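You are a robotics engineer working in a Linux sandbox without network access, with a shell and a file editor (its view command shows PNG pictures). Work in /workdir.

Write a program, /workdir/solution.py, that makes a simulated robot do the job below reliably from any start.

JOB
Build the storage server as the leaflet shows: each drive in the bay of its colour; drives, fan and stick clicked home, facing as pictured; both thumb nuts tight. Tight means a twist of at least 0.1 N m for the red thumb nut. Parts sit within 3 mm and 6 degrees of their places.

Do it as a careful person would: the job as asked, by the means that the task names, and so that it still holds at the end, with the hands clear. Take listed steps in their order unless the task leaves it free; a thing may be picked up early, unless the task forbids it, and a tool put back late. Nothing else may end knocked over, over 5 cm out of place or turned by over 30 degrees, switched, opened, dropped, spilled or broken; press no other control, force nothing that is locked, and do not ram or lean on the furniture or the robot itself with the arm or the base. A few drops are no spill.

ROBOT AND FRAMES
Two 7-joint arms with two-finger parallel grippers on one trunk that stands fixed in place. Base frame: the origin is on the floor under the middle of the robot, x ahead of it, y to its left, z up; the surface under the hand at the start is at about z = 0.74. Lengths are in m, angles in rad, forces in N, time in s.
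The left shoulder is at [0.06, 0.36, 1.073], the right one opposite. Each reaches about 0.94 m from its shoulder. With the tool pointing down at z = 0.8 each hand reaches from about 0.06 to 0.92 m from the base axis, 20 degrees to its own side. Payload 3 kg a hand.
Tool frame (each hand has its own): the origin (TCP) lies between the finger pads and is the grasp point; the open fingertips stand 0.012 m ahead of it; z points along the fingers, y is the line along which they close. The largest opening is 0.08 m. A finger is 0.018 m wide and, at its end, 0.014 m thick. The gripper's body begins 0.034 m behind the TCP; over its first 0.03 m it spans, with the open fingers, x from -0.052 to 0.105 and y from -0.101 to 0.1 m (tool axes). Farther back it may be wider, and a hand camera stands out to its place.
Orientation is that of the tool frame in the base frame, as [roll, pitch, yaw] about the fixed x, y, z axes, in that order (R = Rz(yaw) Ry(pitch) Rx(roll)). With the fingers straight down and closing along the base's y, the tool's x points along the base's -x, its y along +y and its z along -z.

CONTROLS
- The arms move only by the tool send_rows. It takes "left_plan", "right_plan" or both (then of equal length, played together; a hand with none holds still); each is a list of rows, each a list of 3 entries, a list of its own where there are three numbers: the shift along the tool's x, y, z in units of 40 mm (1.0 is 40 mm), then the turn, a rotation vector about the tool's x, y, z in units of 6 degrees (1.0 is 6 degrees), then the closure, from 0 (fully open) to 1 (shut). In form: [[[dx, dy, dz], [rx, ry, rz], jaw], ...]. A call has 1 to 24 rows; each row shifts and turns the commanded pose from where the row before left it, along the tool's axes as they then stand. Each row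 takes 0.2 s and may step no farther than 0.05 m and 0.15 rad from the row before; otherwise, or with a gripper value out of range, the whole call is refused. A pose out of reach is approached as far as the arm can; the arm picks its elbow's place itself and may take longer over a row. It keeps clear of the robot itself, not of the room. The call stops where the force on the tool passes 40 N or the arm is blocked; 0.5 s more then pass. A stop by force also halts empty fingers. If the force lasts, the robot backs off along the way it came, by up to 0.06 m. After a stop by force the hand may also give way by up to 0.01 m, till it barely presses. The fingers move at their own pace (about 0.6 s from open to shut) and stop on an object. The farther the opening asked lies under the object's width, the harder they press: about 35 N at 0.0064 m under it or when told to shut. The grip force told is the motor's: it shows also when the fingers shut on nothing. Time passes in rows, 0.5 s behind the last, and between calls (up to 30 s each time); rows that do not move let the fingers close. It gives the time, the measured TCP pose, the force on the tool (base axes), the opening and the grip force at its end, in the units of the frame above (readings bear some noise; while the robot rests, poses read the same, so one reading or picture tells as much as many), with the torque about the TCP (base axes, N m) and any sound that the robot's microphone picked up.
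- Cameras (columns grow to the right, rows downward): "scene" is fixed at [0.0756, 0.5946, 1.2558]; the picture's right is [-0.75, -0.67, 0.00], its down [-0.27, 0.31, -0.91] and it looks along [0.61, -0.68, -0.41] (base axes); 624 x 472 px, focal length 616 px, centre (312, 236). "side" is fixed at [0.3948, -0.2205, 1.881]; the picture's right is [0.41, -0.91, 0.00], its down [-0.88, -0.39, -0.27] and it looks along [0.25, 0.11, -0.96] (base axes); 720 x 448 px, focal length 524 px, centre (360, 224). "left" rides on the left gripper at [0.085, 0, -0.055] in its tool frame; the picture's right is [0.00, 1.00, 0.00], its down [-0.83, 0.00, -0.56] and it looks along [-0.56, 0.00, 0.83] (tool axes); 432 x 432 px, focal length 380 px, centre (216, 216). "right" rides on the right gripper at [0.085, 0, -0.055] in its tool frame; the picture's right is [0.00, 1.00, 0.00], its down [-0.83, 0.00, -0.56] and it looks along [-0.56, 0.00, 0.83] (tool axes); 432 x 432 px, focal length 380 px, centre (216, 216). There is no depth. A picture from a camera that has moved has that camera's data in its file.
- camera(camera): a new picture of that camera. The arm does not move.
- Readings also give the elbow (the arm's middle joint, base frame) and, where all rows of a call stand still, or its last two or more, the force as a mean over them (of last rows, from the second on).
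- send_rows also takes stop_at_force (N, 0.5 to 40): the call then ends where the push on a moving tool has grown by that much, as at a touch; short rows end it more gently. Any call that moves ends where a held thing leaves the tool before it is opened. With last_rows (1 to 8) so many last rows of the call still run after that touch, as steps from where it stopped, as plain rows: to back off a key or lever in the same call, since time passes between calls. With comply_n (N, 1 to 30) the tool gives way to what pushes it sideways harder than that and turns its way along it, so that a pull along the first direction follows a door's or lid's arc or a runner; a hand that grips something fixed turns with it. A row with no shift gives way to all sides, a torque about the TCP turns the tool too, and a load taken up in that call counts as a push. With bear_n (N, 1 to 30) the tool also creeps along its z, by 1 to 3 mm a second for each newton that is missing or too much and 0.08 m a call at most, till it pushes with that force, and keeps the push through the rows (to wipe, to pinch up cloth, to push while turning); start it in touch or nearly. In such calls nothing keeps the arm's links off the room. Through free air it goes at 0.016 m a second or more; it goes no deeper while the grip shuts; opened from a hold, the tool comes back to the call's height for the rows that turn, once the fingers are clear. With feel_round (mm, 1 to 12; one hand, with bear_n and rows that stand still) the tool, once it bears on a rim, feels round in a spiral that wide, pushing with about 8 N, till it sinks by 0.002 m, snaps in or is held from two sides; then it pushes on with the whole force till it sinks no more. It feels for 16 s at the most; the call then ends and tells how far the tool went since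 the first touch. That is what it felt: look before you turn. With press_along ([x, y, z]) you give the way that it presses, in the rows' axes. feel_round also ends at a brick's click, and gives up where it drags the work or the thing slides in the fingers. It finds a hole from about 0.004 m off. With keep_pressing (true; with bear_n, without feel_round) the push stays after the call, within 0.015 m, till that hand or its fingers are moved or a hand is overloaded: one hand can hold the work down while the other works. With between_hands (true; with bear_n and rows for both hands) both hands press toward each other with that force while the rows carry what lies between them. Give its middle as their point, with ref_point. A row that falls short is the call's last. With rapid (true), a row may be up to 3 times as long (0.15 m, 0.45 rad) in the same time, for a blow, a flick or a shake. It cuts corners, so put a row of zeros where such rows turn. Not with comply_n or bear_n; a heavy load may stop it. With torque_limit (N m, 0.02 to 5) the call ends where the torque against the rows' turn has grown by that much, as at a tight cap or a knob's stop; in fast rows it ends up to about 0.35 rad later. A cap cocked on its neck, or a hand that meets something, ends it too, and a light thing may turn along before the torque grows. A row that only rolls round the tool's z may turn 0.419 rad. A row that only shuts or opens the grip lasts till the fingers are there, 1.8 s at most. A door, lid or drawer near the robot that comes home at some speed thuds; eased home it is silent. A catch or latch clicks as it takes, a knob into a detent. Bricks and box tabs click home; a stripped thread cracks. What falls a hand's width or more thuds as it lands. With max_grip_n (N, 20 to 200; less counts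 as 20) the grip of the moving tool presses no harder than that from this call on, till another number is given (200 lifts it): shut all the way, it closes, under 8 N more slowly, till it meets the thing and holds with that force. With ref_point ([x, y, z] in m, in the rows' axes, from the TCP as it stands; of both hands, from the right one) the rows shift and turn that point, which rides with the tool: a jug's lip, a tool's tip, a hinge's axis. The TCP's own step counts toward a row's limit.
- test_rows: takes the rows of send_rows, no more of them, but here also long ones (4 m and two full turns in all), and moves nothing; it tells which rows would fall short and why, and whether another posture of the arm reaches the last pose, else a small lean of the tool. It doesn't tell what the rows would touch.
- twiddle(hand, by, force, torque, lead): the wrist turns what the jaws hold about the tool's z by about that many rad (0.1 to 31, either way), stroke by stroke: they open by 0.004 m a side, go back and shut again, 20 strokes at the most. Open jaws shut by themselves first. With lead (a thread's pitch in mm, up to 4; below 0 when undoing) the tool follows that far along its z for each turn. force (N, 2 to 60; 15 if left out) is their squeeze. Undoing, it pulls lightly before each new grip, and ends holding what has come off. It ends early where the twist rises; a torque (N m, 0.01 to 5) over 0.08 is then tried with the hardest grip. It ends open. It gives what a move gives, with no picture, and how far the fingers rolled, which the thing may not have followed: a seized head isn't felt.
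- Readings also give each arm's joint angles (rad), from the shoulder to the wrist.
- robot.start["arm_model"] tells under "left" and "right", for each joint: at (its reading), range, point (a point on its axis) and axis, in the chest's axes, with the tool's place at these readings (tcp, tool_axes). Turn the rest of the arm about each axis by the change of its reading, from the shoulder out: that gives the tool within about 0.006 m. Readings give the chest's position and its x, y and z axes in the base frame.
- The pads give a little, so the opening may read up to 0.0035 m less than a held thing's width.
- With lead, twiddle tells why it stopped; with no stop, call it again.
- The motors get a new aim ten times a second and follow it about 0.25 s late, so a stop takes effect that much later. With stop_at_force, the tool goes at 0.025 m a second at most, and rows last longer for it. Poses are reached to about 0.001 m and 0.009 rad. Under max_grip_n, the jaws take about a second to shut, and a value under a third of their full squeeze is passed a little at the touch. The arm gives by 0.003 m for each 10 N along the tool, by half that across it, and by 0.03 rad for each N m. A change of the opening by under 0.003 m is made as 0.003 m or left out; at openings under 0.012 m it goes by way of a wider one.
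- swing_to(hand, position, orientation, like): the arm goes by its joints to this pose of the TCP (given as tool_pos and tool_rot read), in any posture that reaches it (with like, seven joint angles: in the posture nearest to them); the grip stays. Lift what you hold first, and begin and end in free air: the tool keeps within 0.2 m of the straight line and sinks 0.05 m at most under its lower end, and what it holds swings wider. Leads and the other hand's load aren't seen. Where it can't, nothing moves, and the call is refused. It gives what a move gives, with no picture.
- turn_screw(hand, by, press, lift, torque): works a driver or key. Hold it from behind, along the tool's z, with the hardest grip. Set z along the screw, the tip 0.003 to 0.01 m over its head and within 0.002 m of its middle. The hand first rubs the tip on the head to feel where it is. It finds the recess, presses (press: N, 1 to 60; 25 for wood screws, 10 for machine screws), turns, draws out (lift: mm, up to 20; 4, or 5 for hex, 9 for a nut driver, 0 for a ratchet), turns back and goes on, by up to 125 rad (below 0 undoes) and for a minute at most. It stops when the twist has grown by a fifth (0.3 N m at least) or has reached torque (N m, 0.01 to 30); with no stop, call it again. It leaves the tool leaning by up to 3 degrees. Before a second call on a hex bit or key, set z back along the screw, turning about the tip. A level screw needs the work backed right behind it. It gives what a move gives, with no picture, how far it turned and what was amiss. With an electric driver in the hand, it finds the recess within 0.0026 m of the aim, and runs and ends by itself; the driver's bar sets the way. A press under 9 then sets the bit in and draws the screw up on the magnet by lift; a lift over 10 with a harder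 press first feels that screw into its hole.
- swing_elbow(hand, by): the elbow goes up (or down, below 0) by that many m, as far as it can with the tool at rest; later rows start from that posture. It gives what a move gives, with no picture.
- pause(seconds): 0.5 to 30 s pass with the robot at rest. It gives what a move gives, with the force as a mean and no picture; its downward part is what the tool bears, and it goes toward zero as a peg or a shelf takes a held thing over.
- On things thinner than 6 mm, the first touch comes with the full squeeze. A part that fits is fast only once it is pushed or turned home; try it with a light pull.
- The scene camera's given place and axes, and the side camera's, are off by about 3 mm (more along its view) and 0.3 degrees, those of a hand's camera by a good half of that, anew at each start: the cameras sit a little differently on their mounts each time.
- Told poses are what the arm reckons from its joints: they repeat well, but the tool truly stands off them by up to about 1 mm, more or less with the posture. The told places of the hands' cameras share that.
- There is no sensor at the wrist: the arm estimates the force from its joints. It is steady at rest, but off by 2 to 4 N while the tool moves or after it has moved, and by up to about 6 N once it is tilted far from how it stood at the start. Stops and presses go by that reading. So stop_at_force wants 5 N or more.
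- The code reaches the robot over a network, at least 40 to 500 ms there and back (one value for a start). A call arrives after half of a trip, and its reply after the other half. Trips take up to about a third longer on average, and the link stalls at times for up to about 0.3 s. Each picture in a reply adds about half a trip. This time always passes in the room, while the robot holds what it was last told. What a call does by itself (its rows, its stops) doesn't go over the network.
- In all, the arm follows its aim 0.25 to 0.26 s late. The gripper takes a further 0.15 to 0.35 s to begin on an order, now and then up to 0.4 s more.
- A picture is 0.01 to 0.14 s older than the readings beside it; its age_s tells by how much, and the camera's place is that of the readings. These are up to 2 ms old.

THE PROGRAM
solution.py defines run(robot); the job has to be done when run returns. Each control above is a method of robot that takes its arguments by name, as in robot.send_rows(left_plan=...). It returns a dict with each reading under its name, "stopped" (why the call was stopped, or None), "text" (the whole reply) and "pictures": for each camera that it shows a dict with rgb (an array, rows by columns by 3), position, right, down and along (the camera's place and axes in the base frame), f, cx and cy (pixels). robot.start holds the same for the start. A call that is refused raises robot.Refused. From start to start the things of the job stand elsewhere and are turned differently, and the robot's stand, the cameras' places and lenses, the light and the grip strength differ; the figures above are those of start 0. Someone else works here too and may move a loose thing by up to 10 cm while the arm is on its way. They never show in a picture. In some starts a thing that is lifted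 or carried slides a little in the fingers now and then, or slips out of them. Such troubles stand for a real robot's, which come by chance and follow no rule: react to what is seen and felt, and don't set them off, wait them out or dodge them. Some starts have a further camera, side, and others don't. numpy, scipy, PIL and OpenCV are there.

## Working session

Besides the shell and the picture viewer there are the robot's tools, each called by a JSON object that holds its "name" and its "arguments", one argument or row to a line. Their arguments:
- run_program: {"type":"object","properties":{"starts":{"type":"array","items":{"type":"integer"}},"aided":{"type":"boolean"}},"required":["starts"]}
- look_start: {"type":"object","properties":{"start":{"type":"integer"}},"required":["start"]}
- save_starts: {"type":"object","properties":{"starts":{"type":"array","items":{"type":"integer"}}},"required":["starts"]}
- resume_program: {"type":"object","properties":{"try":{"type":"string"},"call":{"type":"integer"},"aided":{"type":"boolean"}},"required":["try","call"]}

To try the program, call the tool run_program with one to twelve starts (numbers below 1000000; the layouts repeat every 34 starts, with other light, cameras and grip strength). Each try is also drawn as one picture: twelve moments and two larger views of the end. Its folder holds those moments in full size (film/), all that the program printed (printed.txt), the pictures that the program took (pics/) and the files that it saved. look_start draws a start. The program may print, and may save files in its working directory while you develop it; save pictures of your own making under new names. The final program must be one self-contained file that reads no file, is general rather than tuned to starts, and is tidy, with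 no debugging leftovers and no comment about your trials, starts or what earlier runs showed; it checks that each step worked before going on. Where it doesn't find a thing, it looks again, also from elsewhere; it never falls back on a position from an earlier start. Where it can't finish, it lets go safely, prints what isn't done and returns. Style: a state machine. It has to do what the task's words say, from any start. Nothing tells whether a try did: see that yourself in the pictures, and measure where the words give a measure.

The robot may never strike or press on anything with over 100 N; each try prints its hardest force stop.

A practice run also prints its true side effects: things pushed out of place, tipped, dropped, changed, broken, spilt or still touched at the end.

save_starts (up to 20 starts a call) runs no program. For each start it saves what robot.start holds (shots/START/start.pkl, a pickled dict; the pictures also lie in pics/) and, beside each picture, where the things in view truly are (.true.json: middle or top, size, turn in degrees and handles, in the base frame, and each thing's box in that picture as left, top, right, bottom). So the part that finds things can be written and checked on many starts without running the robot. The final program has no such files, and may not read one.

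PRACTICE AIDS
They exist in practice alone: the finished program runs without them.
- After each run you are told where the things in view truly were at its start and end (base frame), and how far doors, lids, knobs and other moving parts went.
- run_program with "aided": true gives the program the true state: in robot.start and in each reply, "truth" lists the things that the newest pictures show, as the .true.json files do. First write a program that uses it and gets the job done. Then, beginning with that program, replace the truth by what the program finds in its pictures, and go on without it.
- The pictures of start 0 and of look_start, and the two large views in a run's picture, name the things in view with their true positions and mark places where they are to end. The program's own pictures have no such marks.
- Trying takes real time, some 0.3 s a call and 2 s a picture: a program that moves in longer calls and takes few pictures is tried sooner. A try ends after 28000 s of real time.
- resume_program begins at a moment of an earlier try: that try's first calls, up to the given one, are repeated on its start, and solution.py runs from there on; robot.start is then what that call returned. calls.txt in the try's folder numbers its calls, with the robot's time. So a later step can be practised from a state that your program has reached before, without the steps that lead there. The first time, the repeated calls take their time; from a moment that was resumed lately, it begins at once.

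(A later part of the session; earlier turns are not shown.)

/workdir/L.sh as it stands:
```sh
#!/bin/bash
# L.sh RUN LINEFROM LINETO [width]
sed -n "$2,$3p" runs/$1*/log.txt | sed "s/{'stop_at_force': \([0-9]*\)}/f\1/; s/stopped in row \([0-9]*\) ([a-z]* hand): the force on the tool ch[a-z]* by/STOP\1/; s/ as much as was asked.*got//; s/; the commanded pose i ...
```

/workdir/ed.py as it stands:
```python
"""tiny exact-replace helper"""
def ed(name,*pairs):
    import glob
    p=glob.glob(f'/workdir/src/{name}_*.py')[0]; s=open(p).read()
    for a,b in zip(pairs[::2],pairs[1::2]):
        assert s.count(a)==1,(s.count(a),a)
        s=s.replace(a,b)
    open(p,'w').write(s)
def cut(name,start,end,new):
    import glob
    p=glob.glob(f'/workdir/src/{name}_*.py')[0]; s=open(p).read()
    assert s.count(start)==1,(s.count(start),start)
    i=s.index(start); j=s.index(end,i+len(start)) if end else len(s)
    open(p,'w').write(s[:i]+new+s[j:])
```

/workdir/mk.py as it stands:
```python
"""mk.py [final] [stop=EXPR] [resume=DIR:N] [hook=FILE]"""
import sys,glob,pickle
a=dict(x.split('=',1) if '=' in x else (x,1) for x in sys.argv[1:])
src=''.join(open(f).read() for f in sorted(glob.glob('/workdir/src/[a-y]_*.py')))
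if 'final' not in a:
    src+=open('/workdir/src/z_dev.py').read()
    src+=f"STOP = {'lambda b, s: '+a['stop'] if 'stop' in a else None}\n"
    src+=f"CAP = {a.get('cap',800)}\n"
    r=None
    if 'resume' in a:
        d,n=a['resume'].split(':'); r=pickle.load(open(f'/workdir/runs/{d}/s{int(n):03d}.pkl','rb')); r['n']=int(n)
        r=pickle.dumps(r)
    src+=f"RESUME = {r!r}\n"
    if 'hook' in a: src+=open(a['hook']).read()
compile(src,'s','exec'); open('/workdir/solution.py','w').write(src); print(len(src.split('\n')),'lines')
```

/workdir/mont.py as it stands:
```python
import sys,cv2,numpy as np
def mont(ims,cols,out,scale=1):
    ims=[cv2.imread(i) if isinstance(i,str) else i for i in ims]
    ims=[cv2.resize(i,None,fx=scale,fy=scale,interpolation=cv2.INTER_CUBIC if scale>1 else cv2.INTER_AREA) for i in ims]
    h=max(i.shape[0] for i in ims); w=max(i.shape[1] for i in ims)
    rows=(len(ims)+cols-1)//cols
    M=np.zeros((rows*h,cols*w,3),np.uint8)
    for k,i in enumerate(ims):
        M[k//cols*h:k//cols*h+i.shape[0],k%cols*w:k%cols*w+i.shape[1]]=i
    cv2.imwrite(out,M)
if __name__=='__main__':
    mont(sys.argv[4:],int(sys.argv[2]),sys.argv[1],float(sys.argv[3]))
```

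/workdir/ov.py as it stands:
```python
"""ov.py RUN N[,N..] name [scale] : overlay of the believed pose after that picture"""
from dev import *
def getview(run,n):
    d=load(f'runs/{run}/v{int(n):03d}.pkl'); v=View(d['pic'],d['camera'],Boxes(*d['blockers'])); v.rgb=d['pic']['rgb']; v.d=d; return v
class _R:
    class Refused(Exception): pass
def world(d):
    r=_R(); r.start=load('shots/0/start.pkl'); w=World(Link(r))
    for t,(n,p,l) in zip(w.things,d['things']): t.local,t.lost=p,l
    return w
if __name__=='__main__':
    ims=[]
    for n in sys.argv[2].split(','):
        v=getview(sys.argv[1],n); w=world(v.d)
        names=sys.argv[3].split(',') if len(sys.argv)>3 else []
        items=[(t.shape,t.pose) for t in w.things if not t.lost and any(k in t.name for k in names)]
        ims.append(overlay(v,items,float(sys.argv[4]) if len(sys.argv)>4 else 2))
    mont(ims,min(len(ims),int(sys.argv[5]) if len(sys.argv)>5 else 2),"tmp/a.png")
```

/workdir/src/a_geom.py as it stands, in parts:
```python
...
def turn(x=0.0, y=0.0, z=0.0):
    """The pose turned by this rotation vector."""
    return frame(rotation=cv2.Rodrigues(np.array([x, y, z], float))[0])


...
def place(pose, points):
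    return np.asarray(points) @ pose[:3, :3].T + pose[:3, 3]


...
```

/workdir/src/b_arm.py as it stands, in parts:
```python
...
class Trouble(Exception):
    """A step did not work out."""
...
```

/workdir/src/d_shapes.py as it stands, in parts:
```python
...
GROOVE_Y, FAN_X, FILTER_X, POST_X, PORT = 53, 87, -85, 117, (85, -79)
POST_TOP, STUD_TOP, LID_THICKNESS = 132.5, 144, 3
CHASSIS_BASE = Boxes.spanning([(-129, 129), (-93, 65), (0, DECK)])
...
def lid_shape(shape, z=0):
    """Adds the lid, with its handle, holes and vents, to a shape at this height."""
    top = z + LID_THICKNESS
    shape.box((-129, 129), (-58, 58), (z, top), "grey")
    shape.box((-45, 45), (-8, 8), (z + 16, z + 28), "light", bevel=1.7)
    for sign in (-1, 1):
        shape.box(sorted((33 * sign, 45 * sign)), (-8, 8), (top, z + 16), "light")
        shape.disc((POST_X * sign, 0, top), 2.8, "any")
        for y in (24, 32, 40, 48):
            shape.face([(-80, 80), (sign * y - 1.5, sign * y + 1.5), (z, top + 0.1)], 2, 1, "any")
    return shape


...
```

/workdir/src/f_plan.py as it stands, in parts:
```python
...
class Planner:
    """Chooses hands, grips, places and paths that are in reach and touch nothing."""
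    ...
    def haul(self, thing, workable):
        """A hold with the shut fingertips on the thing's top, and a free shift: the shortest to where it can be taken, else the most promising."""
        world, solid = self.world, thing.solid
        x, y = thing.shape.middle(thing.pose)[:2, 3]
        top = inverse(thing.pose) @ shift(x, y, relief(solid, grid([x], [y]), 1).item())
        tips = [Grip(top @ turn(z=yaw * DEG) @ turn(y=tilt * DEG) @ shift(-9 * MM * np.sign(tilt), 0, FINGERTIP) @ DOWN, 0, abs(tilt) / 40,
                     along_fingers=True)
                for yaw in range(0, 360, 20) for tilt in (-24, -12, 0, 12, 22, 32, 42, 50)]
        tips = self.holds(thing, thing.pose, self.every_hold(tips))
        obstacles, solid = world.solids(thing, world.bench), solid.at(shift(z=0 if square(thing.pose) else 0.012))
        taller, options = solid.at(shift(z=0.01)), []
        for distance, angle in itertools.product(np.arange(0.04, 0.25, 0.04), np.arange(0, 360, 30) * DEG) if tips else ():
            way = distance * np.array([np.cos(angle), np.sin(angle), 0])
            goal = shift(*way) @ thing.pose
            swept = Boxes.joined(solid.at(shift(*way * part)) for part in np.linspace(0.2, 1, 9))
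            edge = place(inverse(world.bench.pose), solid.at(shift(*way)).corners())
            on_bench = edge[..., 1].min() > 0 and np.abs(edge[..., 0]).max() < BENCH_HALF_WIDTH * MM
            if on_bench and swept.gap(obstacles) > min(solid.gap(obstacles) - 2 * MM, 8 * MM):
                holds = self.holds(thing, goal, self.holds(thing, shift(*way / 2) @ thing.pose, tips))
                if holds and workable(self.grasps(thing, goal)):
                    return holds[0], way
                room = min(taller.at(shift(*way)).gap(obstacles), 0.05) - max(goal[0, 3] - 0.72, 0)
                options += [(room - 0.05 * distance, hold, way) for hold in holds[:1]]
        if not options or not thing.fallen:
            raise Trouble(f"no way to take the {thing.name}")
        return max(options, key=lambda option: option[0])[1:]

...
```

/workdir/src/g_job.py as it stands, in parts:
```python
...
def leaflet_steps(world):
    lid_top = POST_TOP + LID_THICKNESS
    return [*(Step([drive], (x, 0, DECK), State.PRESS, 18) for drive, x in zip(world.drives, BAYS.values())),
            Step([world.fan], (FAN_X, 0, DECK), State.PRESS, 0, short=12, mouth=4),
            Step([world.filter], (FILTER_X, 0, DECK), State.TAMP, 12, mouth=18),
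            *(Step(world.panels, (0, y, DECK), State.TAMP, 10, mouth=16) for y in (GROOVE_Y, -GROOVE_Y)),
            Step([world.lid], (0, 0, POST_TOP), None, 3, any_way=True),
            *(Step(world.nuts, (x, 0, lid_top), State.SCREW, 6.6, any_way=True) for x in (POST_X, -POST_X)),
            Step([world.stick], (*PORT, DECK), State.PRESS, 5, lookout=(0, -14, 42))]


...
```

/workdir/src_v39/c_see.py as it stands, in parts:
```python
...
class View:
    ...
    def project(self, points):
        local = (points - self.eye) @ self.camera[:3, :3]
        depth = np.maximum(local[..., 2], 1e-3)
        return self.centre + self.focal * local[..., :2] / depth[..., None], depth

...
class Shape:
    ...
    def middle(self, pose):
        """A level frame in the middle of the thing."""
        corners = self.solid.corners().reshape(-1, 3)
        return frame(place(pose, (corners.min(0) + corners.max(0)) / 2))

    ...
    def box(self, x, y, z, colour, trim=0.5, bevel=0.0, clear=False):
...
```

```bash
cd /workdir && python - <<'EOF'
from ed import *
ed('d','POST_TOP, STUD_TOP, LID_THICKNESS = 132.5, 144, 3','POST_TOP, STUD_TOP, LID_THICKNESS = 131.8, 144, 4.4',
'''    shape.box((-129, 129), (-58, 58), (z, top), "grey")
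    shape.box((-45, 45), (-8, 8), (z + 16, z + 28), "light", bevel=1.7)
    for sign in (-1, 1):
        shape.box(sorted((33 * sign, 45 * sign)), (-8, 8), (top, z + 16), "light")''',
'''    shape.box((-128.6, 128.6), (-58, 58), (z, top), "grey")
    shape.box((-45.4, 45.4), (-8.1, 8.1), (top + 12, top + 24), "light", bevel=1.7)
    for sign in (-1, 1):
        shape.box(sorted((33 * sign, 45.4 * sign)), (-8.1, 8.1), (top, top + 12), "light")''')
ed('g','State.SCREW, 6.6, any_way','State.SCREW, 5.9, any_way')
EOF
PYTHONPATH=$PYTHONPATH:. python tmp/zb.py | tail -3; for r in runs/040*; do echo $r $(ls $r/s*.pkl | tail -1 | xargs basename) $(grep -c GAVEUP $r/log.txt); done
```

```text
lid 12 
   [ 0.75 -0.14 -0.32 -0.1   0.21  0.02  0.64  0.8   0.25  0.63] 
   [0.48 0.14 0.94 0.24 0.29 0.13 0.14 0.72 0.32 0.14]
runs/040_start1086 s348.pkl 1
runs/040_start1087 s375.pkl 0
runs/040_start1088 s243.pkl 1
runs/040_start1089 s466.pkl 2
runs/040_start1090 s401.pkl 0
runs/040_start1091 s372.pkl 0
runs/040_start1092 s336.pkl 0
runs/040_start1093 s290.pkl 0
runs/040_start1094 s412.pkl 0
runs/040_start1095 s427.pkl 0
runs/040_start1096 s312.pkl 0
runs/040_start1097 s395.pkl 0
```

```bash
cd /workdir && python mk.py resume=040_start1093:290 hook=h6.py cap=500
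```

```text
2437 lines
```

{"name": "resume_program", "arguments": {
  "try": "040_start1093",
  "call": 290,
  "aided": true
}}

```text
start 1093: the program ran to its end; ended at 1748 s after 197 calls; force stops 1, the hardest at 44 N; side effects: none; picture: runs/041_start1093/film.png
truly, at the start (base frame, m): server chassis middle [0.754, -0.11, 0.812], turned -90.0 degrees; dust filter middle [0.775, 0.145, 0.792], turned -90.0 degrees; clear side panel middle [0.636, -0.42, 0.795], turned -90.0 degrees; clear side panel middle [0.684, -0.42, 0.795], turned -90.0 degrees; server lid middle [0.914, -0.437, 0.754], turned 178.0 degrees; red taped drive middle [0.66, 0.111, 0.794], turned -90.0 degrees; yellow taped drive middle [0.66, 0.205, 0.794], turned -90.0 degrees; green taped drive middle [0.66, 0.064, 0.794], turned -90.0 degrees; blue taped drive middle [0.66, 0.158, 0.794], turned -90.0 degrees; server fan middle [0.86, 0.243, 0.755], turned 27.0 degrees; red thumb nut middle [0.62, -0.025, 0.747], turned -156.0 degrees; red thumb nut middle [0.897, -0.12, 0.747], turned -46.0 degrees; purple boot stick middle [0.76, 0.205, 0.765], turned -90.0 degrees
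truly, at the end (base frame, m): server chassis middle [0.65, -0.129, 0.812], turned -90.0 degrees; dust filter middle [0.664, -0.044, 0.816], turned -90.0 degrees; clear side panel middle [0.609, -0.129, 0.819], turned -90.0 degrees; clear side panel middle [0.718, -0.129, 0.819], turned -90.0 degrees; server lid middle [0.664, -0.129, 0.886], turned 90.0 degrees; red taped drive middle [0.664, -0.081, 0.82], turned -90.0 degrees; yellow taped drive middle [0.664, -0.113, 0.82], turned -90.0 degrees; green taped drive middle [0.664, -0.145, 0.82], turned -90.0 degrees; blue taped drive middle [0.664, -0.177, 0.82], turned -90.0 degrees; server fan middle [0.664, -0.216, 0.808], turned -90.0 degrees; red thumb nut middle [0.664, -0.246, 0.883], turned -100.0 degrees; red thumb nut middle [0.664, -0.012, 0.883], turned -49.0 degrees; purple boot stick middle [0.584, -0.214, 0.789], turned -89.0 degrees
CARRY: the thumb nut slipped out
CARRY: the boot stick slipped out
The server is built.
```

```bash
cd /workdir && python drops.py '041*' | cut -c1-190 && ./L.sh 041 1 400 150 | grep -v "^ #[0-9]* t[0-9]* [lr] [0-9]* p" | cut -c1-150 | head -150
```

```text
1093 45 nut 693,-328,108 > 829,-170,8 h134 l90 d d d r s ok
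1093 221 stick 582,-89,47 > 581,-99,37 h-1 l90 r s ok
CHOOSE 
 plan lid seat right cost2.05 tool(914.4,-437.7,22.0 h-2.5 l30.0) goal(664.1,-129.3,132.3 h-90.0 l0.1) 
PICK lid
 locate lid True [0.87] (914.4,-437.3,0.1 h-2.5 l0.0) d[-0.1 0.4 0.1][0. 0. -0.]
 #293 t834 r 13 f10 p[914.2 -436.9 61.7] F[-0.3 1.1 0.3] gap35.9/0 
 locate lid True [0.8] (914.0,-437.4,0.2 h-2.4 l0.1) d[-0.3 -0.1 0.1][0.1 -0. 0. ]
 #295 t837 r 6 f10 p[913.4 -437.6 21.2] F[-0.7 2.1 0.6] gap35.9/0 
 #297 t840 r 7 f25 p[913.7 -437.9 33.2] F[0. 3. -3.4] gap16.0/27 
CARRY lid
 gauge lid 0.67 (663.3,-129.7,171.6 h-90.1 l0.0) d[-0.3 0. -0.1][-0.2 -0.1 -0. ]
 #302 t858 r 4 f8 p[664.2 -128.6 171.1] F[-1.5 2. -2.8] gap16.0/28 
 gauge lid 0.68 (664.4,-129.0,149.7 h-89.7 l0.0) d[-0. 0. 0.][-0.1 0.1 -0. ]
INSERT lid
 #304 t862 r 13 f9 p[663.8 -128.9 153.5] F[-3.2 1.9 4.3] gap16.0/28 
CHECK lid
 locate lid True [0.8] (663.6,-129.3,132.5 h-90.0 l0.1) d[-0. -0.5 0.2][0. -0.1 -0. ]
CHOOSE 
 plan thumb nut seat right cost0.92 tool(584.2,-370.8,13.5 h-150.0 l0.0) goal(664.2,-246.4,136.4 h-150.0 l0.1) 
PICK thumb nut
 locate thumb nut True [0.83, 0.84, 0.58, 0.52, 0.52, 0.57, 0.53, 0.51, 0.58, 0.5, 0.55, 0.56, 0.55, 0.5, 0.67] (584.5,-370.8,0.0 h-150.0 l0.0) d[-0.3
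 #310 t880 r 14 f10 p[584.6 -369.1 53.7] F[-0.6 3. 0. ] gap19.9/0 
 locate thumb nut True [0.83, 0.84, 0.71, 0.68, 0.69, 0.57, 0.55, 0.51, 0.51, 0.51, 0.54, 0.54, 0.56, 0.58, 0.72] (585.0,-370.3,0.0 h-150.0 l0.0) d[-0
 #312 t885 r 6 f10 p[584.7 -370.2 12.8] F[-0.5 0.7 -0.9] gap19.9/0 
 #314 t888 r 8 f25 p[585.3 -370.1 25. ] F[1.8 3.1 -1.4] gap17.1/25 
CARRY thumb nut
DROP thumb nut (693.6,-328.6,108.4 h-150.1 l0.4)
TROUBLE the thumb nut slipped out
RECOVER thumb nut
CHOOSE 
SURVEY 
 #321 t906 r swing_to {'position': [0.4499, -0.4997, 1.1199], 'orientation': [-3.137, 0.004, -3.14], 'like': [-0.3427614489980095, -0.4453887025955831
 locate thumb nut True [0.03, 0.77, 0.77, 0.62, 0.63, 0.68, 0.69, 0.69, 0.69, 0.67, 0.68, 0.73, 0.74, 0.77, 0.6, 0.0, 0.0, 0.0, 0.0, 0.0, 0.0, 0.0, 0.
CHOOSE 
DRAG thumb nut
 #336 t964 r 17 f8 p[840.8 -160.6 36.4] F[-0.1 1.8 -0.1] gap0.0/26 
 #337 t966 r 8 f6 p[841. -160.4 31.3] F[-2.1 3.1 -0.1] gap0.0/26 STOP7
 #338 t968 r 10 f25 p[839.9 -200.1 28. ] F[0.8 -0.5 -0.2] gap0.0/26 
 locate thumb nut True [0.01, 0.79, 0.79, 0.79, 0.79, 0.65, 0.8, 0.8, 0.8, 0.81, 0.8, 0.61, 0.8, 0.8, 0.66, 0.0, 0.0, 0.0, 0.0, 0.0, 0.0, 0.0, 0.0, 0.
CHOOSE 
DRAG thumb nut
 #343 t992 r 17 f8 p[850.3 -169.6 36.4] F[0.4 0.8 0.6] gap0.0/27 
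 #344 t994 r 8 f6 p[851.5 -169. 30.8] F[0.6 0.5 -0.6] gap0.0/27 STOP6
 #345 t996 r 10 f25 p[831.5 -203.8 28.2] F[0.4 2.5 -0.4] gap0.0/26 
 locate thumb nut True [0.01, 0.63, 0.8, 0.81, 0.81, 0.75, 0.75, 0.8, 0.81, 0.81, 0.81, 0.81, 0.81, 0.76, 0.51, 0.0, 0.0, 0.0, 0.0, 0.0, 0.0, 0.0, 0.0
CHOOSE 
DRAG thumb nut
 #349 t1015 r 17 f8 p[850.7 -165.8 36.5] F[-1.2 1. 0.2] gap0.0/26 
 #350 t1017 r 9 f6 p[851.9 -166.2 31.1] F[0.6 0.7 -3.2] gap0.0/26 STOP8
 #351 t1019 r 10 f25 p[831.6 -200.8 27.4] F[0.2 2.1 0.4] gap0.0/26 
 locate thumb nut True [0.07, 0.8, 0.49, 0.49, 0.59, 0.54, 0.57, 0.5, 0.47, 0.51, 0.57, 0.58, 0.59, 0.5, 0.6, 0.0, 0.0, 0.0, 0.0, 0.0, 0.0, 0.0, 0.0, 
CHOOSE 
 plan thumb nut relay right cost2.97 tool(838.4,-181.6,15.7 h76.7 l15.0) goal(744.1,-470.8,0.0 h-150.0 l0.0) 
PICK thumb nut
 locate thumb nut True [0.75, 0.75, 0.54, 0.42, 0.55, 0.56, 0.56, 0.5, 0.52, 0.5, 0.46, 0.57, 0.59, 0.49, 0.63, 0.0, 0.0, 0.0, 0.0, 0.0, 0.0, 0.0, 0.0
 #358 t1051 r 14 f10 p[837.8 -182.9 55.3] F[-0.4 2.8 0.6] gap38.0/0 
 locate thumb nut True [0.78, 0.8, 0.63, 0.54, 0.52, 0.48, 0.55, 0.42, 0.42, 0.43, 0.48, 0.55, 0.5, 0.56, 0.73, 0.0, 0.0, 0.0, 0.0, 0.0, 0.0, 0.0, 0.0
 #360 t1057 r 6 f10 p[837.5 -181.7 14.9] F[1.2 2.6 -2. ] gap38.0/0 
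 #362 t1060 r 8 f25 p[837.9 -182.3 27.5] F[0.6 0.9 -0.2] gap17.3/25 
CARRY thumb nut
 #364 t1074 r 24 f12 p[735.8 -406.9 43.5] F[1.8 1.8 -1.2] gap17.3/25 
 #365 t1077 r 7 f12 p[745.5 -471. 28.4] F[2.2 1.7 0.8] gap17.3/25 
 gauge thumb nut 0.66 (745.4,-471.4,13.4 h-149.7 l0.0) d[-0.3 -0.3 0.4][-0.2 0.1 -0. ]
 #367 t1079 r 3 f8 p[745.4 -470. 22.1] F[1.5 1.4 -1.4] gap17.3/25 
 gauge thumb nut 0.64 (745.3,-470.1,6.8 h-150.2 l0.0) d[-0.1 -0.1 0.2][0.1 -0. 0. ]
SET_DOWN thumb nut
 #369 t1081 r 7 f9 p[743.6 -470.9 15.1] F[0.4 2.7 -0.9] gap17.3/25 STOP7
 locate thumb nut True [0.79, 0.8, 0.55, 0.53, 0.47, 0.54, 0.62, 0.53, 0.54, 0.52, 0.48, 0.53, 0.55, 0.55, 0.62, 0.0, 0.0, 0.0, 0.0, 0.0, 0.0, 0.0, 0.
CHOOSE 
 plan thumb nut seat right cost0.93 tool(744.8,-430.6,13.5 h-164.9 l0.0) goal(664.2,-246.4,136.4 h-30.0 l0.1) 
PICK thumb nut
 locate thumb nut True [0.79, 0.8, 0.6, 0.53, 0.49, 0.55, 0.54, 0.55, 0.6, 0.55, 0.49, 0.55, 0.53, 0.56, 0.66] (745.4,-430.7,0.0 h-29.9 l0.0) d[0.5 0.
 #375 t1104 r 14 f10 p[745.7 -430.1 52.5] F[-0.1 0.8 0.1] gap21.3/0 
 locate thumb nut True [0.81, 0.81, 0.67, 0.63, 0.5, 0.49, 0.5, 0.63, 0.66, 0.53, 0.5, 0.51, 0.5, 0.64, 0.7] (745.9,-430.7,0.0 h-29.9 l0.0) d[0.4 0.3 
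 #377 t1108 r 6 f10 p[746.4 -430.4 13.6] F[1. 1.7 0. ] gap21.3/0 
 #379 t1112 r 7 f25 p[746. -430. 25.5] F[1.6 3. -1.1] gap17.1/24 
CARRY thumb nut
 gauge thumb nut 0.63 (663.8,-246.9,155.9 h-29.8 l0.0) d[-0.2 -0.2 -0.1][-0.3 0.5 -0. ]
 refine chassis 0.6 (664.0,-129.2,1.1 h-90.1 l0.4) d[0.2 -0.2 0.6][0.1 0.3 -0.1]
 #383 t1121 r 3 f8 p[664.1 -246.8 161.5] F[-0.1 1.4 -2.4] gap17.1/24 
 gauge thumb nut 0.59 (663.5,-247.1,148.1 h-30.3 l0.0) d[-0. 0.1 -0. ][0.2 0.1 -0. ]
 refine chassis 0.61 (663.7,-128.4,1.5 h-89.9 l0.6) d[-0.8 -0.3 0.3][-0. 0.2 0.2]
INSERT thumb nut
 #385 t1123 r 10 f9 p[664.2 -245.9 154. ] F[0.9 0.4 0.1] gap17.1/24 STOP9
SCREW thumb nut
 #386 t1188 r twiddle {'by': 20, 'force': 15, 'torque': 0.2, 'lead': 0.8} p[664. -245.8 152.6] F[-2.5 1.4 -1. ] gap28.1/0 fingers rolled: 18.151 | str
 #387 t1248 r twiddle {'by': 20, 'force': 15, 'torque': 0.2, 'lead': 0.8} p[663.6 -246.1 150.7] F[1.6 1.7 0.2] gap28.1/0 fingers rolled: 15.708 | stro
 #388 t1282 r twiddle {'by': 20, 'force': 40, 'torque': 0.2, 'lead': 0.8} p[663.6 -245.5 150.1] F[-0.5 1.7 -2. ] gap27.9/0 fingers rolled: 3.648 | str
CHECK thumb nut
 refine chassis 0.72 (663.8,-128.7,0.9 h-90.1 l0.6) d[0.3 0.1 -0.6][0. -0.1 -0.3]
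 locate thumb nut True [0.82, 0.0, 0.0, 0.0, 0.0, 0.0, 0.0, 0.0, 0.0, 0.0, 0.0, 0.0, 0.0, 0.0, 0.0] (663.4,-246.5,137.2 h-30.1 l0.5) d[-0.1 0.5 1.2][-
CHOOSE 
 plan thumb nut seat right cost0.95 tool(743.9,-471.1,13.5 h164.8 l0.0) goal(663.8,-13.1,138.2 h-150.1 l0.6) 
PICK thumb nut
 locate thumb nut True [0.78, 0.78, 0.55, 0.49, 0.5, 0.53, 0.48, 0.47, 0.55, 0.56, 0.51, 0.51, 0.46, 0.54, 0.63, 0.0, 0.0, 0.0, 0.0, 0.0, 0.0, 0.0, 0.
 #393 t1303 r 14 f10 p[744. -470.4 54.2] F[-0.6 2.1 -1.1] gap38.0/0 
 locate thumb nut True [0.79, 0.8, 0.68, 0.61, 0.5, 0.54, 0.53, 0.5, 0.51, 0.49, 0.53, 0.52, 0.5, 0.67, 0.69, 0.0, 0.0, 0.0, 0.0, 0.0, 0.0, 0.0, 0.0, 
 #395 t1309 r 6 f10 p[743.9 -471.3 12.9] F[0.6 1.9 1.4] gap38.0/0 
 #397 t1312 r 7 f25 p[744.1 -470.9 25.6] F[-2.7 2.5 -1.5] gap17.3/26 
CARRY thumb nut
 gauge thumb nut 0.66 (663.7,-13.3,158.2 h-150.0 l0.2) d[0.1 0.1 -0.1][-0.4 -0.5 0. ]
 refine chassis 0.63 (663.7,-128.7,1.0 h-90.1 l0.3) d[-0.1 -0.1 0.1][0. -0.3 -0. ]
 #402 t1326 r 3 f8 p[663.4 -12.3 162.3] F[-1.1 1.5 -0.6] gap17.3/26 
 gauge thumb nut 0.59 (663.6,-12.4,149.6 h-150.0 l0.0) d[-0.1 0.1 -0.1][-0.1 -0.2 0. ]
 refine chassis 0.6 (664.0,-128.6,1.1 h-90.1 l0.3) d[-0.1 0.2 0.2][0. -0.1 0.1]
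INSERT thumb nut
 #404 t1329 r 10 f9 p[663.5 -11.8 153.7] F[-0.4 2.9 1. ] gap17.1/25 STOP9
SCREW thumb nut
 #405 t1391 r twiddle {'by': 20, 'force': 15, 'torque': 0.2, 'lead': 0.8} p[663.7 -12.3 151.1] F[-2.2 1.5 -1.4] gap28.1/0 fingers rolled: 17.104 | str
 #406 t1453 r twiddle {'by': 20, 'force': 15, 'torque': 0.2, 'lead': 0.8} p[663.9 -11.6 150. ] F[-1.4 1.6 -0.8] gap28.1/0 fingers rolled: 15.708 | str
 #407 t1488 r twiddle {'by': 20, 'force': 40, 'torque': 0.2, 'lead': 0.8} p[664.1 -11.6 149.3] F[-0.1 1.1 1.3] gap27.9/0 fingers rolled: 4.992 | strok
CHECK thumb nut
 refine chassis 0.72 (663.5,-128.8,0.9 h-90.1 l0.4) d[0.2 -0.5 -0.2][-0. 0.1 0. ]
 locate thumb nut True [0.8, 0.0, 0.17, 0.16, 0.12, 0.08, 0.09, 0.1, 0.12, 0.17, 0.05, 0.1, 0.11, 0.1, 0.0] (664.0,-11.6,137.2 h-150.1 l0.4) d[-1.1 -0
CHOOSE 
 plan boot stick seat left cost1.11 tool(761.0,205.8,39.3 h13.2 l31.9) goal(584.3,-213.8,28.2 h-90.1 l0.4) 
PICK boot stick
 locate boot stick True [0.56] (760.1,204.6,4.2 h-88.2 l1.2) d[-0.8 -0.4 -0.1][0.4 1.9 -9.5]
 #414 t1510 l 17 f10 p[759.4 206.3 79.2] F[1.1 -1.6 1.2] gap38.0/0 
 locate boot stick True [0.59] (760.8,205.0,4.1 h-90.4 l0.8) d[-0.4 0.8 -0.1][1.2 1. -2.2]
CHOOSE 
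 plan boot stick seat left cost1.60 tool(760.4,205.1,39.1 h-0.3 l33.8) goal(584.3,-213.8,28.2 h-90.1 l0.4) 
PICK boot stick
 locate boot stick True [0.62] (760.0,205.7,4.2 h-90.7 l1.0) d[-0.7 -0.8 0.1][-1. 1.1 -0.3]
 #419 t1519 l 12 f10 p[759.3 205. 80.3] F[-0.8 -0.9 1.2] gap38.0/0 
 locate boot stick True [0.55] (761.0,205.2,4.1 h-90.1 l1.0) d[0.6 1. -0. ][1.2 -0.9 0.6]
 #421 t1522 l 6 f10 p[759.4 205. 38.1] F[0.7 -1. 2.1] gap38.0/0 
 #423 t1525 l 7 f25 p[759.3 204.8 50.6] F[-0.4 -1.1 1.6] gap18.1/28 
CARRY boot stick
DROP boot stick (582.1,-89.0,47.9 h-89.8 l0.4)
TROUBLE the boot stick slipped out
RECOVER boot stick
CHOOSE 
SURVEY 
 #434 t1558 l swing_to {'position': [0.4496, 0.5002, 1.1211], 'orientation': [3.135, -0.003, 3.14], 'like': [-0.34264067240583007, -0.4428619720567388
 locate boot stick True [0.07, 0.0, 0.07, 0.07, 0.48, 0.28, 0.51, 0.0, 0.0, 0.0] (581.1,-99.3,37.9 h-1.0 l90.0) d[-13.5 -0.8 -9.9][4.5 89.5 -3.8]
CHOOSE 
 plan boot stick relay left cost3.38 tool(579.2,-120.2,44.6 h174.8 l25.6) goal(647.6,329.0,14.2 h-120.0 l90.0) 
PICK boot stick
 #449 t1621 l 17 f10 p[561.5 -118.5 81. ] F[-0.1 -1. 1.2] gap45.6/0 
 locate boot stick True [0.57, 0.37, 0.0, 0.0, 0.0, 0.5, 0.58, 0.0, 0.0, 0.0] (578.6,-99.1,38.6 h49.3 l88.9) d[-0.7 -2.6 0. ][-4.8 1.1 0.3]
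 #451 t1626 l 9 f10 p[577.8 -120.1 44.2] F[-1.5 -1.4 3.8] gap45.6/0 
 #453 t1630 l 8 f25 p[572.3 -120.5 56.2] F[-0.1 -2.2 1.3] gap41.2/34 
CARRY boot stick
 #455 t1645 l 24 f12 p[674.8 149.5 53.7] F[-0.5 -1.2 -0.3] gap41.2/34 
 #456 t1653 l 24 f12 p[696.5 294.8 37.8] F[1.4 0. 1.1] gap41.2/34 
 #457 t1655 l 6 f12 p[668.1 322.6 30.5] F[2.7 -0.8 1.1] gap41.2/34 
 gauge boot stick 0.58 (646.4,327.8,29.7 h-119.8 l89.8) d[0.4 -1.5 -0.8][-0.2 -0.3 -3.8]
 #459 t1657 l 5 f8 p[669. 324.3 15.1] F[0.4 0.1 2.3] gap41.2/35 
 gauge boot stick 0.54 (647.5,329.5,14.5 h-119.9 l89.6) d[-0.1 -0.3 -0. ][-0.1 0.1 -0.2]
SET_DOWN boot stick
```

```bash
cd /workdir && ./L.sh 041 255 400 150 | cut -c1-150 | tail -48; ls pics tmp | head -80 | tr '\n' ' '
```

```text
 #453 t1630 l 8 f25 p[572.3 -120.5 56.2] F[-0.1 -2.2 1.3] gap41.2/34 
CARRY boot stick
 #454 t1633 l 11 p[578.7 -27.4 91.2] F[0.9 -3. 2.8] gap41.2/34 
 #455 t1645 l 24 f12 p[674.8 149.5 53.7] F[-0.5 -1.2 -0.3] gap41.2/34 
 #456 t1653 l 24 f12 p[696.5 294.8 37.8] F[1.4 0. 1.1] gap41.2/34 
 #457 t1655 l 6 f12 p[668.1 322.6 30.5] F[2.7 -0.8 1.1] gap41.2/34 
 gauge boot stick 0.58 (646.4,327.8,29.7 h-119.8 l89.8) d[0.4 -1.5 -0.8][-0.2 -0.3 -3.8]
 #459 t1657 l 5 f8 p[669. 324.3 15.1] F[0.4 0.1 2.3] gap41.2/35 
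 gauge boot stick 0.54 (647.5,329.5,14.5 h-119.9 l89.6) d[-0.1 -0.3 -0. ][-0.1 0.1 -0.2]
SET_DOWN boot stick
 #461 t1659 l 4 f9 p[669.8 323.6 14.8] F[0.7 0.4 1.6] gap41.2/34 STOP4
 #462 t1660 l 2 p[669.8 323.6 14.8] F[0.7 0.4 1.5] gap46.2/0 
 #463 t1664 l 14 p[668.3 323.2 190.6] F[0.1 0.6 -0.3] gap46.2/0 
 locate boot stick True [0.71, 0.58, 0.78, 0.66, 0.0, 0.0, 0.0, 0.0, 0.0, 0.0] (651.2,333.6,4.5 h-124.0 l89.6) d[-3. 10.5 0.8][1.1 3.5 -14.6]
CHOOSE 
 plan boot stick seat left cost3.30 tool(680.2,314.2,16.4 h145.5 l44.6) goal(584.3,-213.8,28.2 h-90.1 l0.4) 
PICK boot stick
 #465 t1670 l 18 p[448.6 500.7 378.3] F[1.7 -0.7 -0.6] gap38.2/0 
 #466 t1675 l swing_to {'position': [0.4486, 0.5007, 1.1183], 'orientation': [-3.141, 0.002, -3.137], 'like': [-0.3476455892463943, -0.445191238487210
 #467 t1678 l 14 p[680.9 316. 190.3] F[2.4 2.6 -0.5] gap38.2/0 
 locate boot stick True [0.76, 0.47, 0.77, 0.64, 0.0, 0.0, 0.0, 0.0, 0.0, 0.0] (650.5,332.9,4.4 h-123.8 l88.6) d[1. 0.1 -0.2][1. -0.2 -0.8]
 #469 t1686 l 14 f10 p[678.9 315.8 57.7] F[2.2 1.9 -0.2] gap38.2/0 
 locate boot stick True [0.81, 0.5, 0.81, 0.62, 0.0, 0.0, 0.0, 0.0, 0.0, 0.0] (651.0,333.8,4.0 h-123.9 l85.7) d[-1. 0.4 -0.1][2.9 0.1 0.2]
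 #471 t1690 l 7 f10 p[678.1 315.4 17.7] F[2.8 3. -0.7] gap38.2/0 
 #472 t1692 l 2 p[678.2 315.4 17.6] F[2.9 3.1 -0.6] gap17.3/24 
 #473 t1694 l 8 f25 p[678.3 315.2 29.5] F[1.5 1.1 -1.1] gap17.3/24 
CARRY boot stick
 #474 t1698 l 14 p[678.2 315.5 191.9] F[3.1 3. -0.4] gap17.3/25 
 #475 t1703 l 21 p[558.9 -213.5 220.3] F[-0.5 -2.4 0.3] gap17.3/24 
 gauge boot stick 0.59 (568.7,-213.9,185.0 h-90.4 l2.6) d[0.2 -2.2 -1.1][-2.9 0.3 -0.1]
 refine chassis 0.65 (663.1,-129.3,-0.3 h-89.5 l0.2) d[0.5 -0.4 -1.2][-0.1 -0.2 0.6]
 #477 t1710 l 16 f8 p[572.2 -216.1 76.7] F[-1.5 -2.6 1.7] gap17.3/25 
INSERT boot stick
 #478 t1712 l 11 f9 p[573.5 -215. 70.6] F[-0.1 -2.8 2.1] gap17.3/24 STOP9
 #479 t1730 l 2 {'bear_n': 8, 'feel_round': 5} p[569.2 -213.7 63.4] F[4.6 -3.8 9.1] gap17.3/25 the left tool went since the first touch: [-0.0044, 0.0
 #480 t1733 l 14 f34 p[570.9 -214.1 59.5] F[-4.8 4.6 24.8] gap17.3/24 heard: snap
 #481 t1735 l 2 p[571.2 -214.7 59.1] F[-0.3 -1.8 4. ] gap22.2/0 
 #482 t1738 l 14 p[573.4 -213.7 212.4] F[0.2 -1.8 0. ] gap22.2/0 
CHECK boot stick
 refine chassis 0.65 (662.8,-129.1,0.0 h-89.3 l0.1) d[-0.2 -0.3 0.3][-0. -0. 0.2]
 locate boot stick False [0.0, 0.0, 0.0, 0.0] (584.8,-215.1,27.8 h-89.3 l0.1) d[0. 0. 0.][0. 0. 0.]
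CHOOSE 
FINISH boot stick
 #484 t1740 l 3 p[573.5 -214.1 222.3] F[0.1 -1.6 1.4] gap22.2/0 
 #485 t1745 l 24 p[456.3 472.3 373.2] F[1.4 0.2 0.8] gap22.2/0 
 #486 t1746 l 1 p[451.2 499.9 379.1] F[1.7 -3.1 0.6] gap22.2/0 
 #487 t1748 l swing_to {'position': [0.4512, 0.4999, 1.1191], 'orientation': [3.141, 0.002, -3.14], 'like': [-0.3433047061594405, -0.4388787748896508,
END done=12 real 1030s cpu 90s sim
pics:  tmp: a.png a.txt all.txt b.png b.txt c.png d.png d.py d1.py d2.py e.py e1.py e2.py e3.py e4.py e5.py e6.py e7.py e8.py ins.py lidcal.py n1.py nutcases.pkl p0.txt p1.txt par.pkl route0.png route5.png s0.png s0.txt s1.png s1.txt s12.png s15.png s16.png s17.png s2.png s20.png s30.png s4.png s5.png s8.png x.py x2.py zb.py 
```

```bash
cd /workdir && ls runs/001*/ runs/002*/ 2>/dev/null | head -40; ls runs | head -20 | tr '\n' ' '; cat > tmp/st.py <<'EOF'
from dev import *
from ov import getview, world
ims=[]
def cropat(v,p,r=0.035,S=330):
    px,d=v.project(p); R=int(r*380/d); x,y=np.clip(px,R,432-R).astype(int)
    return cv2.resize(np.ascontiguousarray(v.rgb[y-R:y+R,x-R:x+R,::-1]),(S,S),interpolation=cv2.INTER_CUBIC)
for n in (413,415,420,450,458,460,468,470,476):
    try: v=getview('041_start1093',n)
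    except Exception as e: print(n,e); continue
    T=[p for nm,p,l in v.d['things'] if nm=='boot stick'][0]
    ims.append(cropat(v,place(T,[0,0,0.025])))
mont(ims,5,'tmp/a.png')
EOF
PYTHONPATH=$PYTHONPATH:. python tmp/st.py
```

```text
003_start11 004_start11 005_start11 006_start6 007_start13 008_start7 009_start11 010_start11 011_start0 011_start1 011_start12 011_start15 011_start16 011_start17 011_start2 011_start20 011_start30 011_start4 011_start5 011_start8 
```

View /workdir/tmp/a.png

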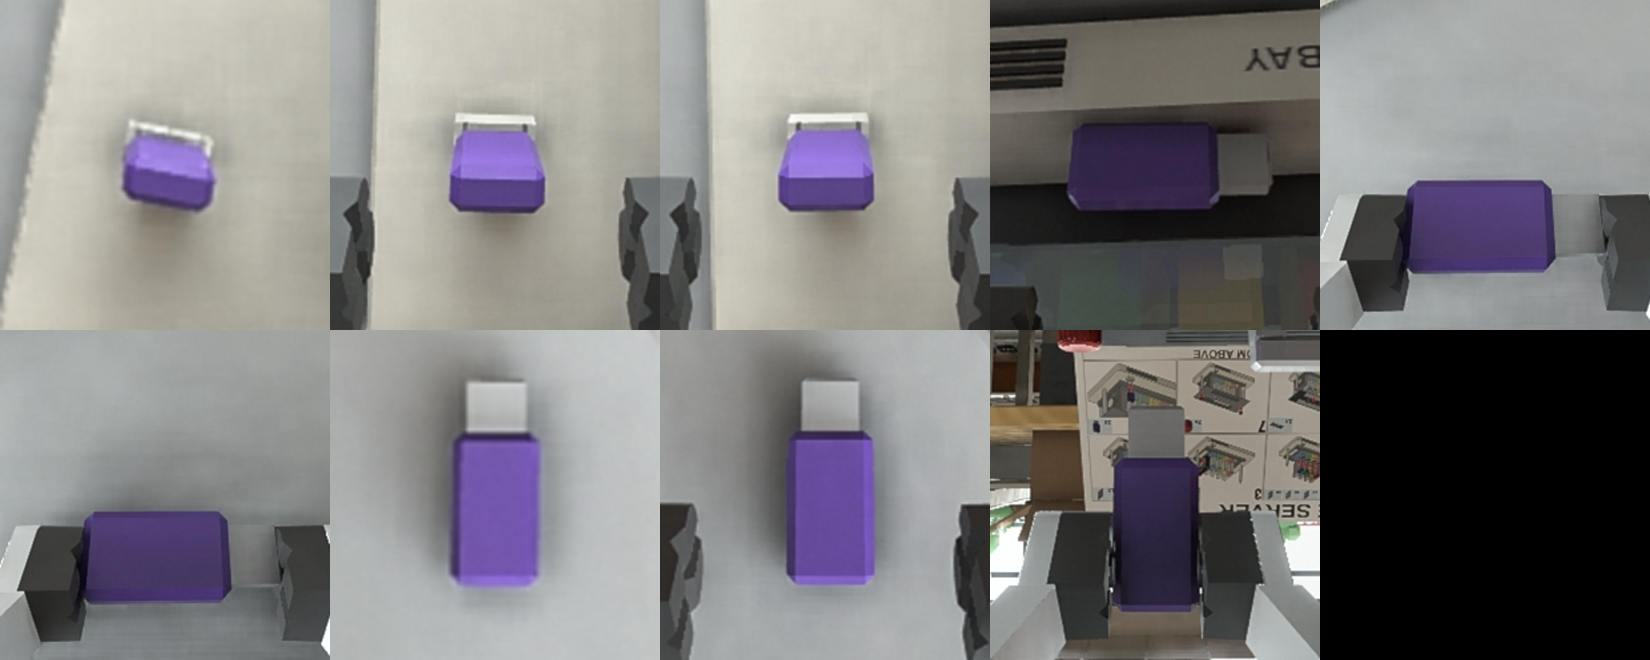

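```bash
cd /workdir && ls runs/041_start1093/s*.pkl | xargs -n1 basename | tr '\n' ' '; cat > h7.py <<'EOF'

_ls = leaflet_steps
def leaflet_steps(world):
    s = _ls(world); s[-1].seat = s[-1].seat @ turn(z=np.pi); return s
EOF
python mk.py resume=041_start1093:410 hook=h7.py cap=130
```

```text
s290.pkl s307.pkl s319.pkl s333.pkl s340.pkl s347.pkl s353.pkl s372.pkl s390.pkl s409.pkl s416.pkl s429.pkl s444.pkl s464.pkl s483.pkl Traceback (most recent call last):
  File "/workdir/mk.py", line 11, in <module>
    d,n=a['resume'].split(':'); r=pickle.load(open(f'/workdir/runs/{d}/s{int(n):03d}.pkl','rb')); r['n']=int(n)
                                              ~~~~^^^^^^^^^^^^^^^^^^^^^^^^^^^^^^^^^^^^^^^^^^^^^
FileNotFoundError: [Errno 2] No such file or directory: '/workdir/runs/041_start1093/s410.pkl'
```

```bash
cd /workdir && python mk.py resume=041_start1093:409 hook=h7.py cap=130; sed -n '1,3p;405,412p' runs/041_start1093/calls.txt | cut -c1-120
```

```text
2395 lines
1 3.7 s send_rows
2 9.1 s send_rows
3 12.4 s send_rows
405 1390.7 s twiddle
406 1452.6 s twiddle
407 1487.8 s twiddle
408 1490.0 s send_rows
409 1490.0 s camera
410 1495.0 s send_rows
411 1500.4 s send_rows
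412 1503.0 s send_rows
```

{"name": "resume_program", "arguments": {
  "try": "041_start1093",
  "call": 409,
  "aided": true
}}

```text
start 1093: the program ran to its end; ended at 1667 s after 50 calls; force stops 1, the hardest at 40 N; side effects: none; picture: runs/042_start1093/film.png
truly, at the start (base frame, m): server chassis middle [0.754, -0.11, 0.812], turned -90.0 degrees; dust filter middle [0.775, 0.145, 0.792], turned -90.0 degrees; clear side panel middle [0.636, -0.42, 0.795], turned -90.0 degrees; clear side panel middle [0.684, -0.42, 0.795], turned -90.0 degrees; server lid middle [0.914, -0.437, 0.754], turned 178.0 degrees; red taped drive middle [0.66, 0.111, 0.794], turned -90.0 degrees; yellow taped drive middle [0.66, 0.205, 0.794], turned -90.0 degrees; green taped drive middle [0.66, 0.064, 0.794], turned -90.0 degrees; blue taped drive middle [0.66, 0.158, 0.794], turned -90.0 degrees; server fan middle [0.86, 0.243, 0.755], turned 27.0 degrees; red thumb nut middle [0.62, -0.025, 0.747], turned -156.0 degrees; red thumb nut middle [0.897, -0.12, 0.747], turned -46.0 degrees; purple boot stick middle [0.76, 0.205, 0.765], turned -90.0 degrees
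truly, at the end (base frame, m): server chassis middle [0.65, -0.129, 0.812], turned -90.0 degrees; dust filter middle [0.664, -0.044, 0.816], turned -90.0 degrees; clear side panel middle [0.609, -0.129, 0.819], turned -90.0 degrees; clear side panel middle [0.718, -0.129, 0.819], turned -90.0 degrees; server lid middle [0.663, -0.129, 0.886], turned 90.0 degrees; red taped drive middle [0.664, -0.081, 0.82], turned -90.0 degrees; yellow taped drive middle [0.664, -0.113, 0.82], turned -90.0 degrees; green taped drive middle [0.664, -0.145, 0.82], turned -90.0 degrees; blue taped drive middle [0.664, -0.177, 0.82], turned -90.0 degrees; server fan middle [0.664, -0.216, 0.808], turned -90.0 degrees; red thumb nut middle [0.664, -0.246, 0.883], turned -100.0 degrees; red thumb nut middle [0.664, -0.012, 0.883], turned -49.0 degrees; purple boot stick middle [0.758, 0.207, 0.766], turned -90.0 degrees
truly, parts that move: shipping carton right flap turns from 0 (shut) to 200 (open) degrees: 150 at the start, 150 to 150 on the way, 150 at the end
Not done: boot stick
```

```bash
cd /workdir && ./L.sh 042 1 110 190
```

```text
CHOOSE 
DRAG boot stick
 #410 t1498 r 19 p[448.4 -499.2 381.8] F[1. 3. -0.5] gap31.0/0 
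 #411 t1502 l 16 p[761. 204.8 187.4] F[1.7 0.7 0.5] gap0.0/23 
 #412 t1508 l 13 f8 p[761.1 204.4 64. ] F[0.1 -0.8 1.9] gap0.0/24 
 #413 t1510 l 8 f6 p[761.6 204.3 58.2] F[1.7 -0.3 1.1] gap0.0/24 STOP7
 #414 t1512 l 9 f25 p[721.1 204.4 54.7] F[2.2 1.7 -0.3] gap0.0/23 
 #415 t1515 l 12 p[720.9 204.3 187.3] F[2.2 -0.3 -1.1] gap0.0/24 
 locate boot stick True [0.02, 0.52] (761.4,204.4,4.2 h-87.2 l2.5) d[7.7 40.6 0.3][-1.5 2.9 -8.5]
CHOOSE 
DRAG boot stick
 #417 t1524 l 7 p[762. 205. 187.4] F[0.8 -1. 0.2] gap0.0/24 
 #418 t1530 l 13 f8 p[762.2 204.6 64.2] F[1.1 -1.5 2.2] gap0.0/24 
 #419 t1531 l 8 f6 p[762.7 204.7 58.7] F[-0.6 -0.2 0.8] gap0.0/24 STOP6
 #420 t1535 l 17 f25 p[694.3 244.4 55.5] F[0.8 -0.1 -0.5] gap0.0/23 
 #421 t1538 l 12 p[693.1 244.3 186.8] F[-0.4 -0.5 -1. ] gap0.0/23 
 locate boot stick True [0.03, 0.45] (756.5,208.2,4.3 h-91.7 l1.5) d[39. 61.6 2.5][2.7 -1.1 -4.5]
CHOOSE 
DRAG boot stick
 #423 t1544 l 4 p[756.1 208.7 186.6] F[-1.2 -2. 0.6] gap0.0/23 
 #424 t1550 l 13 f8 p[756.7 209. 65. ] F[0.8 -1.6 0.7] gap0.0/23 
 #425 t1552 l 9 f6 p[757.1 208.8 58.9] F[2.3 0.2 0.9] gap0.0/23 STOP6
 #426 t1556 l 17 f25 p[717.2 278.9 56.2] F[2.1 -2.3 -0.1] gap0.0/23 
 #427 t1559 l 12 p[716.5 278.6 186.6] F[0.1 -1.3 -0.8] gap0.0/23 
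 locate boot stick True [0.01, 0.55] (758.4,206.2,4.4 h-92.0 l2.9) d[70.8 43.8 -1.9][2. 3.3 -0.4]
CHOOSE 
DRAG boot stick
 #429 t1564 l 5 p[756.7 205.1 186.9] F[1.2 0.2 0.3] gap0.0/23 
 #430 t1570 l 13 f8 p[758. 205.9 65.4] F[0.6 -1.4 0.3] gap0.0/23 
 #431 t1572 l 8 f6 p[759.7 206.3 58.4] F[0.3 -0.7 1.2] gap0.0/24 STOP7
 #432 t1574 l 10 f25 p[719. 206.2 55.1] F[3. -0.3 0.8] gap0.0/24 
 #433 t1577 l 12 p[719.7 205.9 186.7] F[0.1 0.1 -1.5] gap0.0/23 
 locate boot stick True [0.01, 0.24, 0.33] (797.5,184.2,8.6 h-116.4 l89.4) d[19. 80.6 1.6][85.9 -21.1 -16.9]
CHOOSE 
DRAG boot stick
 #435 t1583 l 23 p[784.3 195. 188.6] F[-0.6 -1.2 1.2] gap0.0/23 
 #436 t1592 l 18 f8 p[784.1 196.3 32.5] F[0.8 -0.2 2.6] gap0.0/23 
 #437 t1594 l 8 f6 p[784.6 196.1 18.2] F[1. -1.6 2.3] gap0.0/23 
 #438 t1595 l 10 f25 p[789.4 195.9 17.7] F[-0.1 -1.6 1.7] gap10.1/0 stopped in row 4 (left hand): the force on the tool passed its limit at 40 N (the readings are from after the stop)
 #439 t1599 l 14 p[755.3 184.5 187.7] F[1.8 -2. -0.9] gap0.0/0 
 locate boot stick True [0.02, 0.57] (757.0,204.8,4.1 h-89.5 l0.9) d[1.4 -4.9 49.7][-86.6 21.4 20.6]
CHOOSE 
DRAG boot stick
 #441 t1609 l 20 p[756.2 204. 187.3] F[1.4 -0.9 1.8] gap0.0/0 
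 #442 t1615 l 13 f8 p[756. 205.9 64.9] F[0.9 -0.6 1.5] gap0.0/0 
 #443 t1617 l 8 f6 p[757.4 205.5 58.5] F[3.3 0. 0. ] gap0.0/0 STOP7
 #444 t1621 l 17 f25 p[716.8 275.5 55.4] F[1. -0.9 -0.2] gap0.0/0 
 #445 t1624 l 12 p[715.7 274.6 186.9] F[-0.3 0.8 -0.2] gap0.0/0 
 locate boot stick True [0.0, 0.46] (756.3,208.0,4.2 h-92.3 l1.3) d[67.2 39.3 -0.7][-0.7 -1.2 -2.8]
CHOOSE 
DRAG boot stick
 #447 t1630 l 4 p[756.5 209.4 187.3] F[0.6 -0.5 0.9] gap0.0/0 
 #448 t1636 l 13 f8 p[756.8 208.2 64. ] F[0.2 1. 1.3] gap0.0/0 
 #449 t1637 l 8 f6 p[756.6 208.4 59.4] F[2.3 -0.1 1.7] gap0.0/0 STOP5
 #450 t1642 l 18 f25 p[716.4 277.8 56.6] F[2.2 1.6 1.6] gap0.0/0 
 #451 t1644 l 12 p[716.6 277.9 186.7] F[1.9 -0.5 -1.2] gap0.0/0 
 locate boot stick True [0.0, 0.54] (759.0,205.8,4.3 h-91.1 l3.1) d[69.8 45.7 -1.7][2.7 2.2 1.1]
CHOOSE 
DRAG boot stick
 #453 t1649 l 5 p[757.8 205.3 186.9] F[0.7 0.8 -1.5] gap0.0/0 
 #454 t1654 l 13 f8 p[757. 205.1 65.1] F[1.2 -0.7 2. ] gap0.0/0 
 #455 t1657 l 9 f6 p[757.4 205. 58.4] F[1.6 -0.5 2.7] gap0.0/0 STOP8
 #456 t1659 l 10 f25 p[722.3 225.8 54.7] F[1.1 -1.2 0.8] gap0.0/0 
 #457 t1662 l 12 p[721.8 225.5 187. ] F[1.9 -1. 1.1] gap0.0/0 
 locate boot stick True [0.03, 0.45] (756.8,208.5,4.1 h-87.4 l0.3) d[17.4 33.3 -1.6][-3.2 -1.1 3.7]
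CHOOSE 
FINISH boot stick
 #459 t1667 l 15 p[452. 501. 378.8] F[1.7 -1.3 0.5] gap0.0/0 
END done=11 real 164s cpu 33s sim
```

```bash
cd /workdir && python - <<'EOF'
from ed import *
ed('f','''        world, solid = self.world, thing.solid
        x, y = thing.shape.middle(thing.pose)[:2, 3]''','''        world, solid = self.world, thing.solid
        if not thing.fallen and thing not in (world.fan, world.lid, *world.nuts):
            raise Trouble(f"no way to take the {thing.name} from its rack")
        x, y = thing.shape.middle(thing.pose)[:2, 3]''')
EOF
cat > h7.py <<'EOF'

_ls = leaflet_steps
def leaflet_steps(world):
    s = _ls(world); s[-1].seat = s[-1].seat @ turn(z=np.pi); return s
_ca = Planner.carry
def _carry(self, thing, starts, goals, fits, keep_out):
    if thing is self.world.stick:
        thing.fallen = True; goals = goals[:1]
    return _ca(self, thing, starts, goals, fits, keep_out)
Planner.carry = _carry
EOF
python mk.py resume=041_start1093:409 hook=h7.py cap=110
```

```text
2403 lines
```

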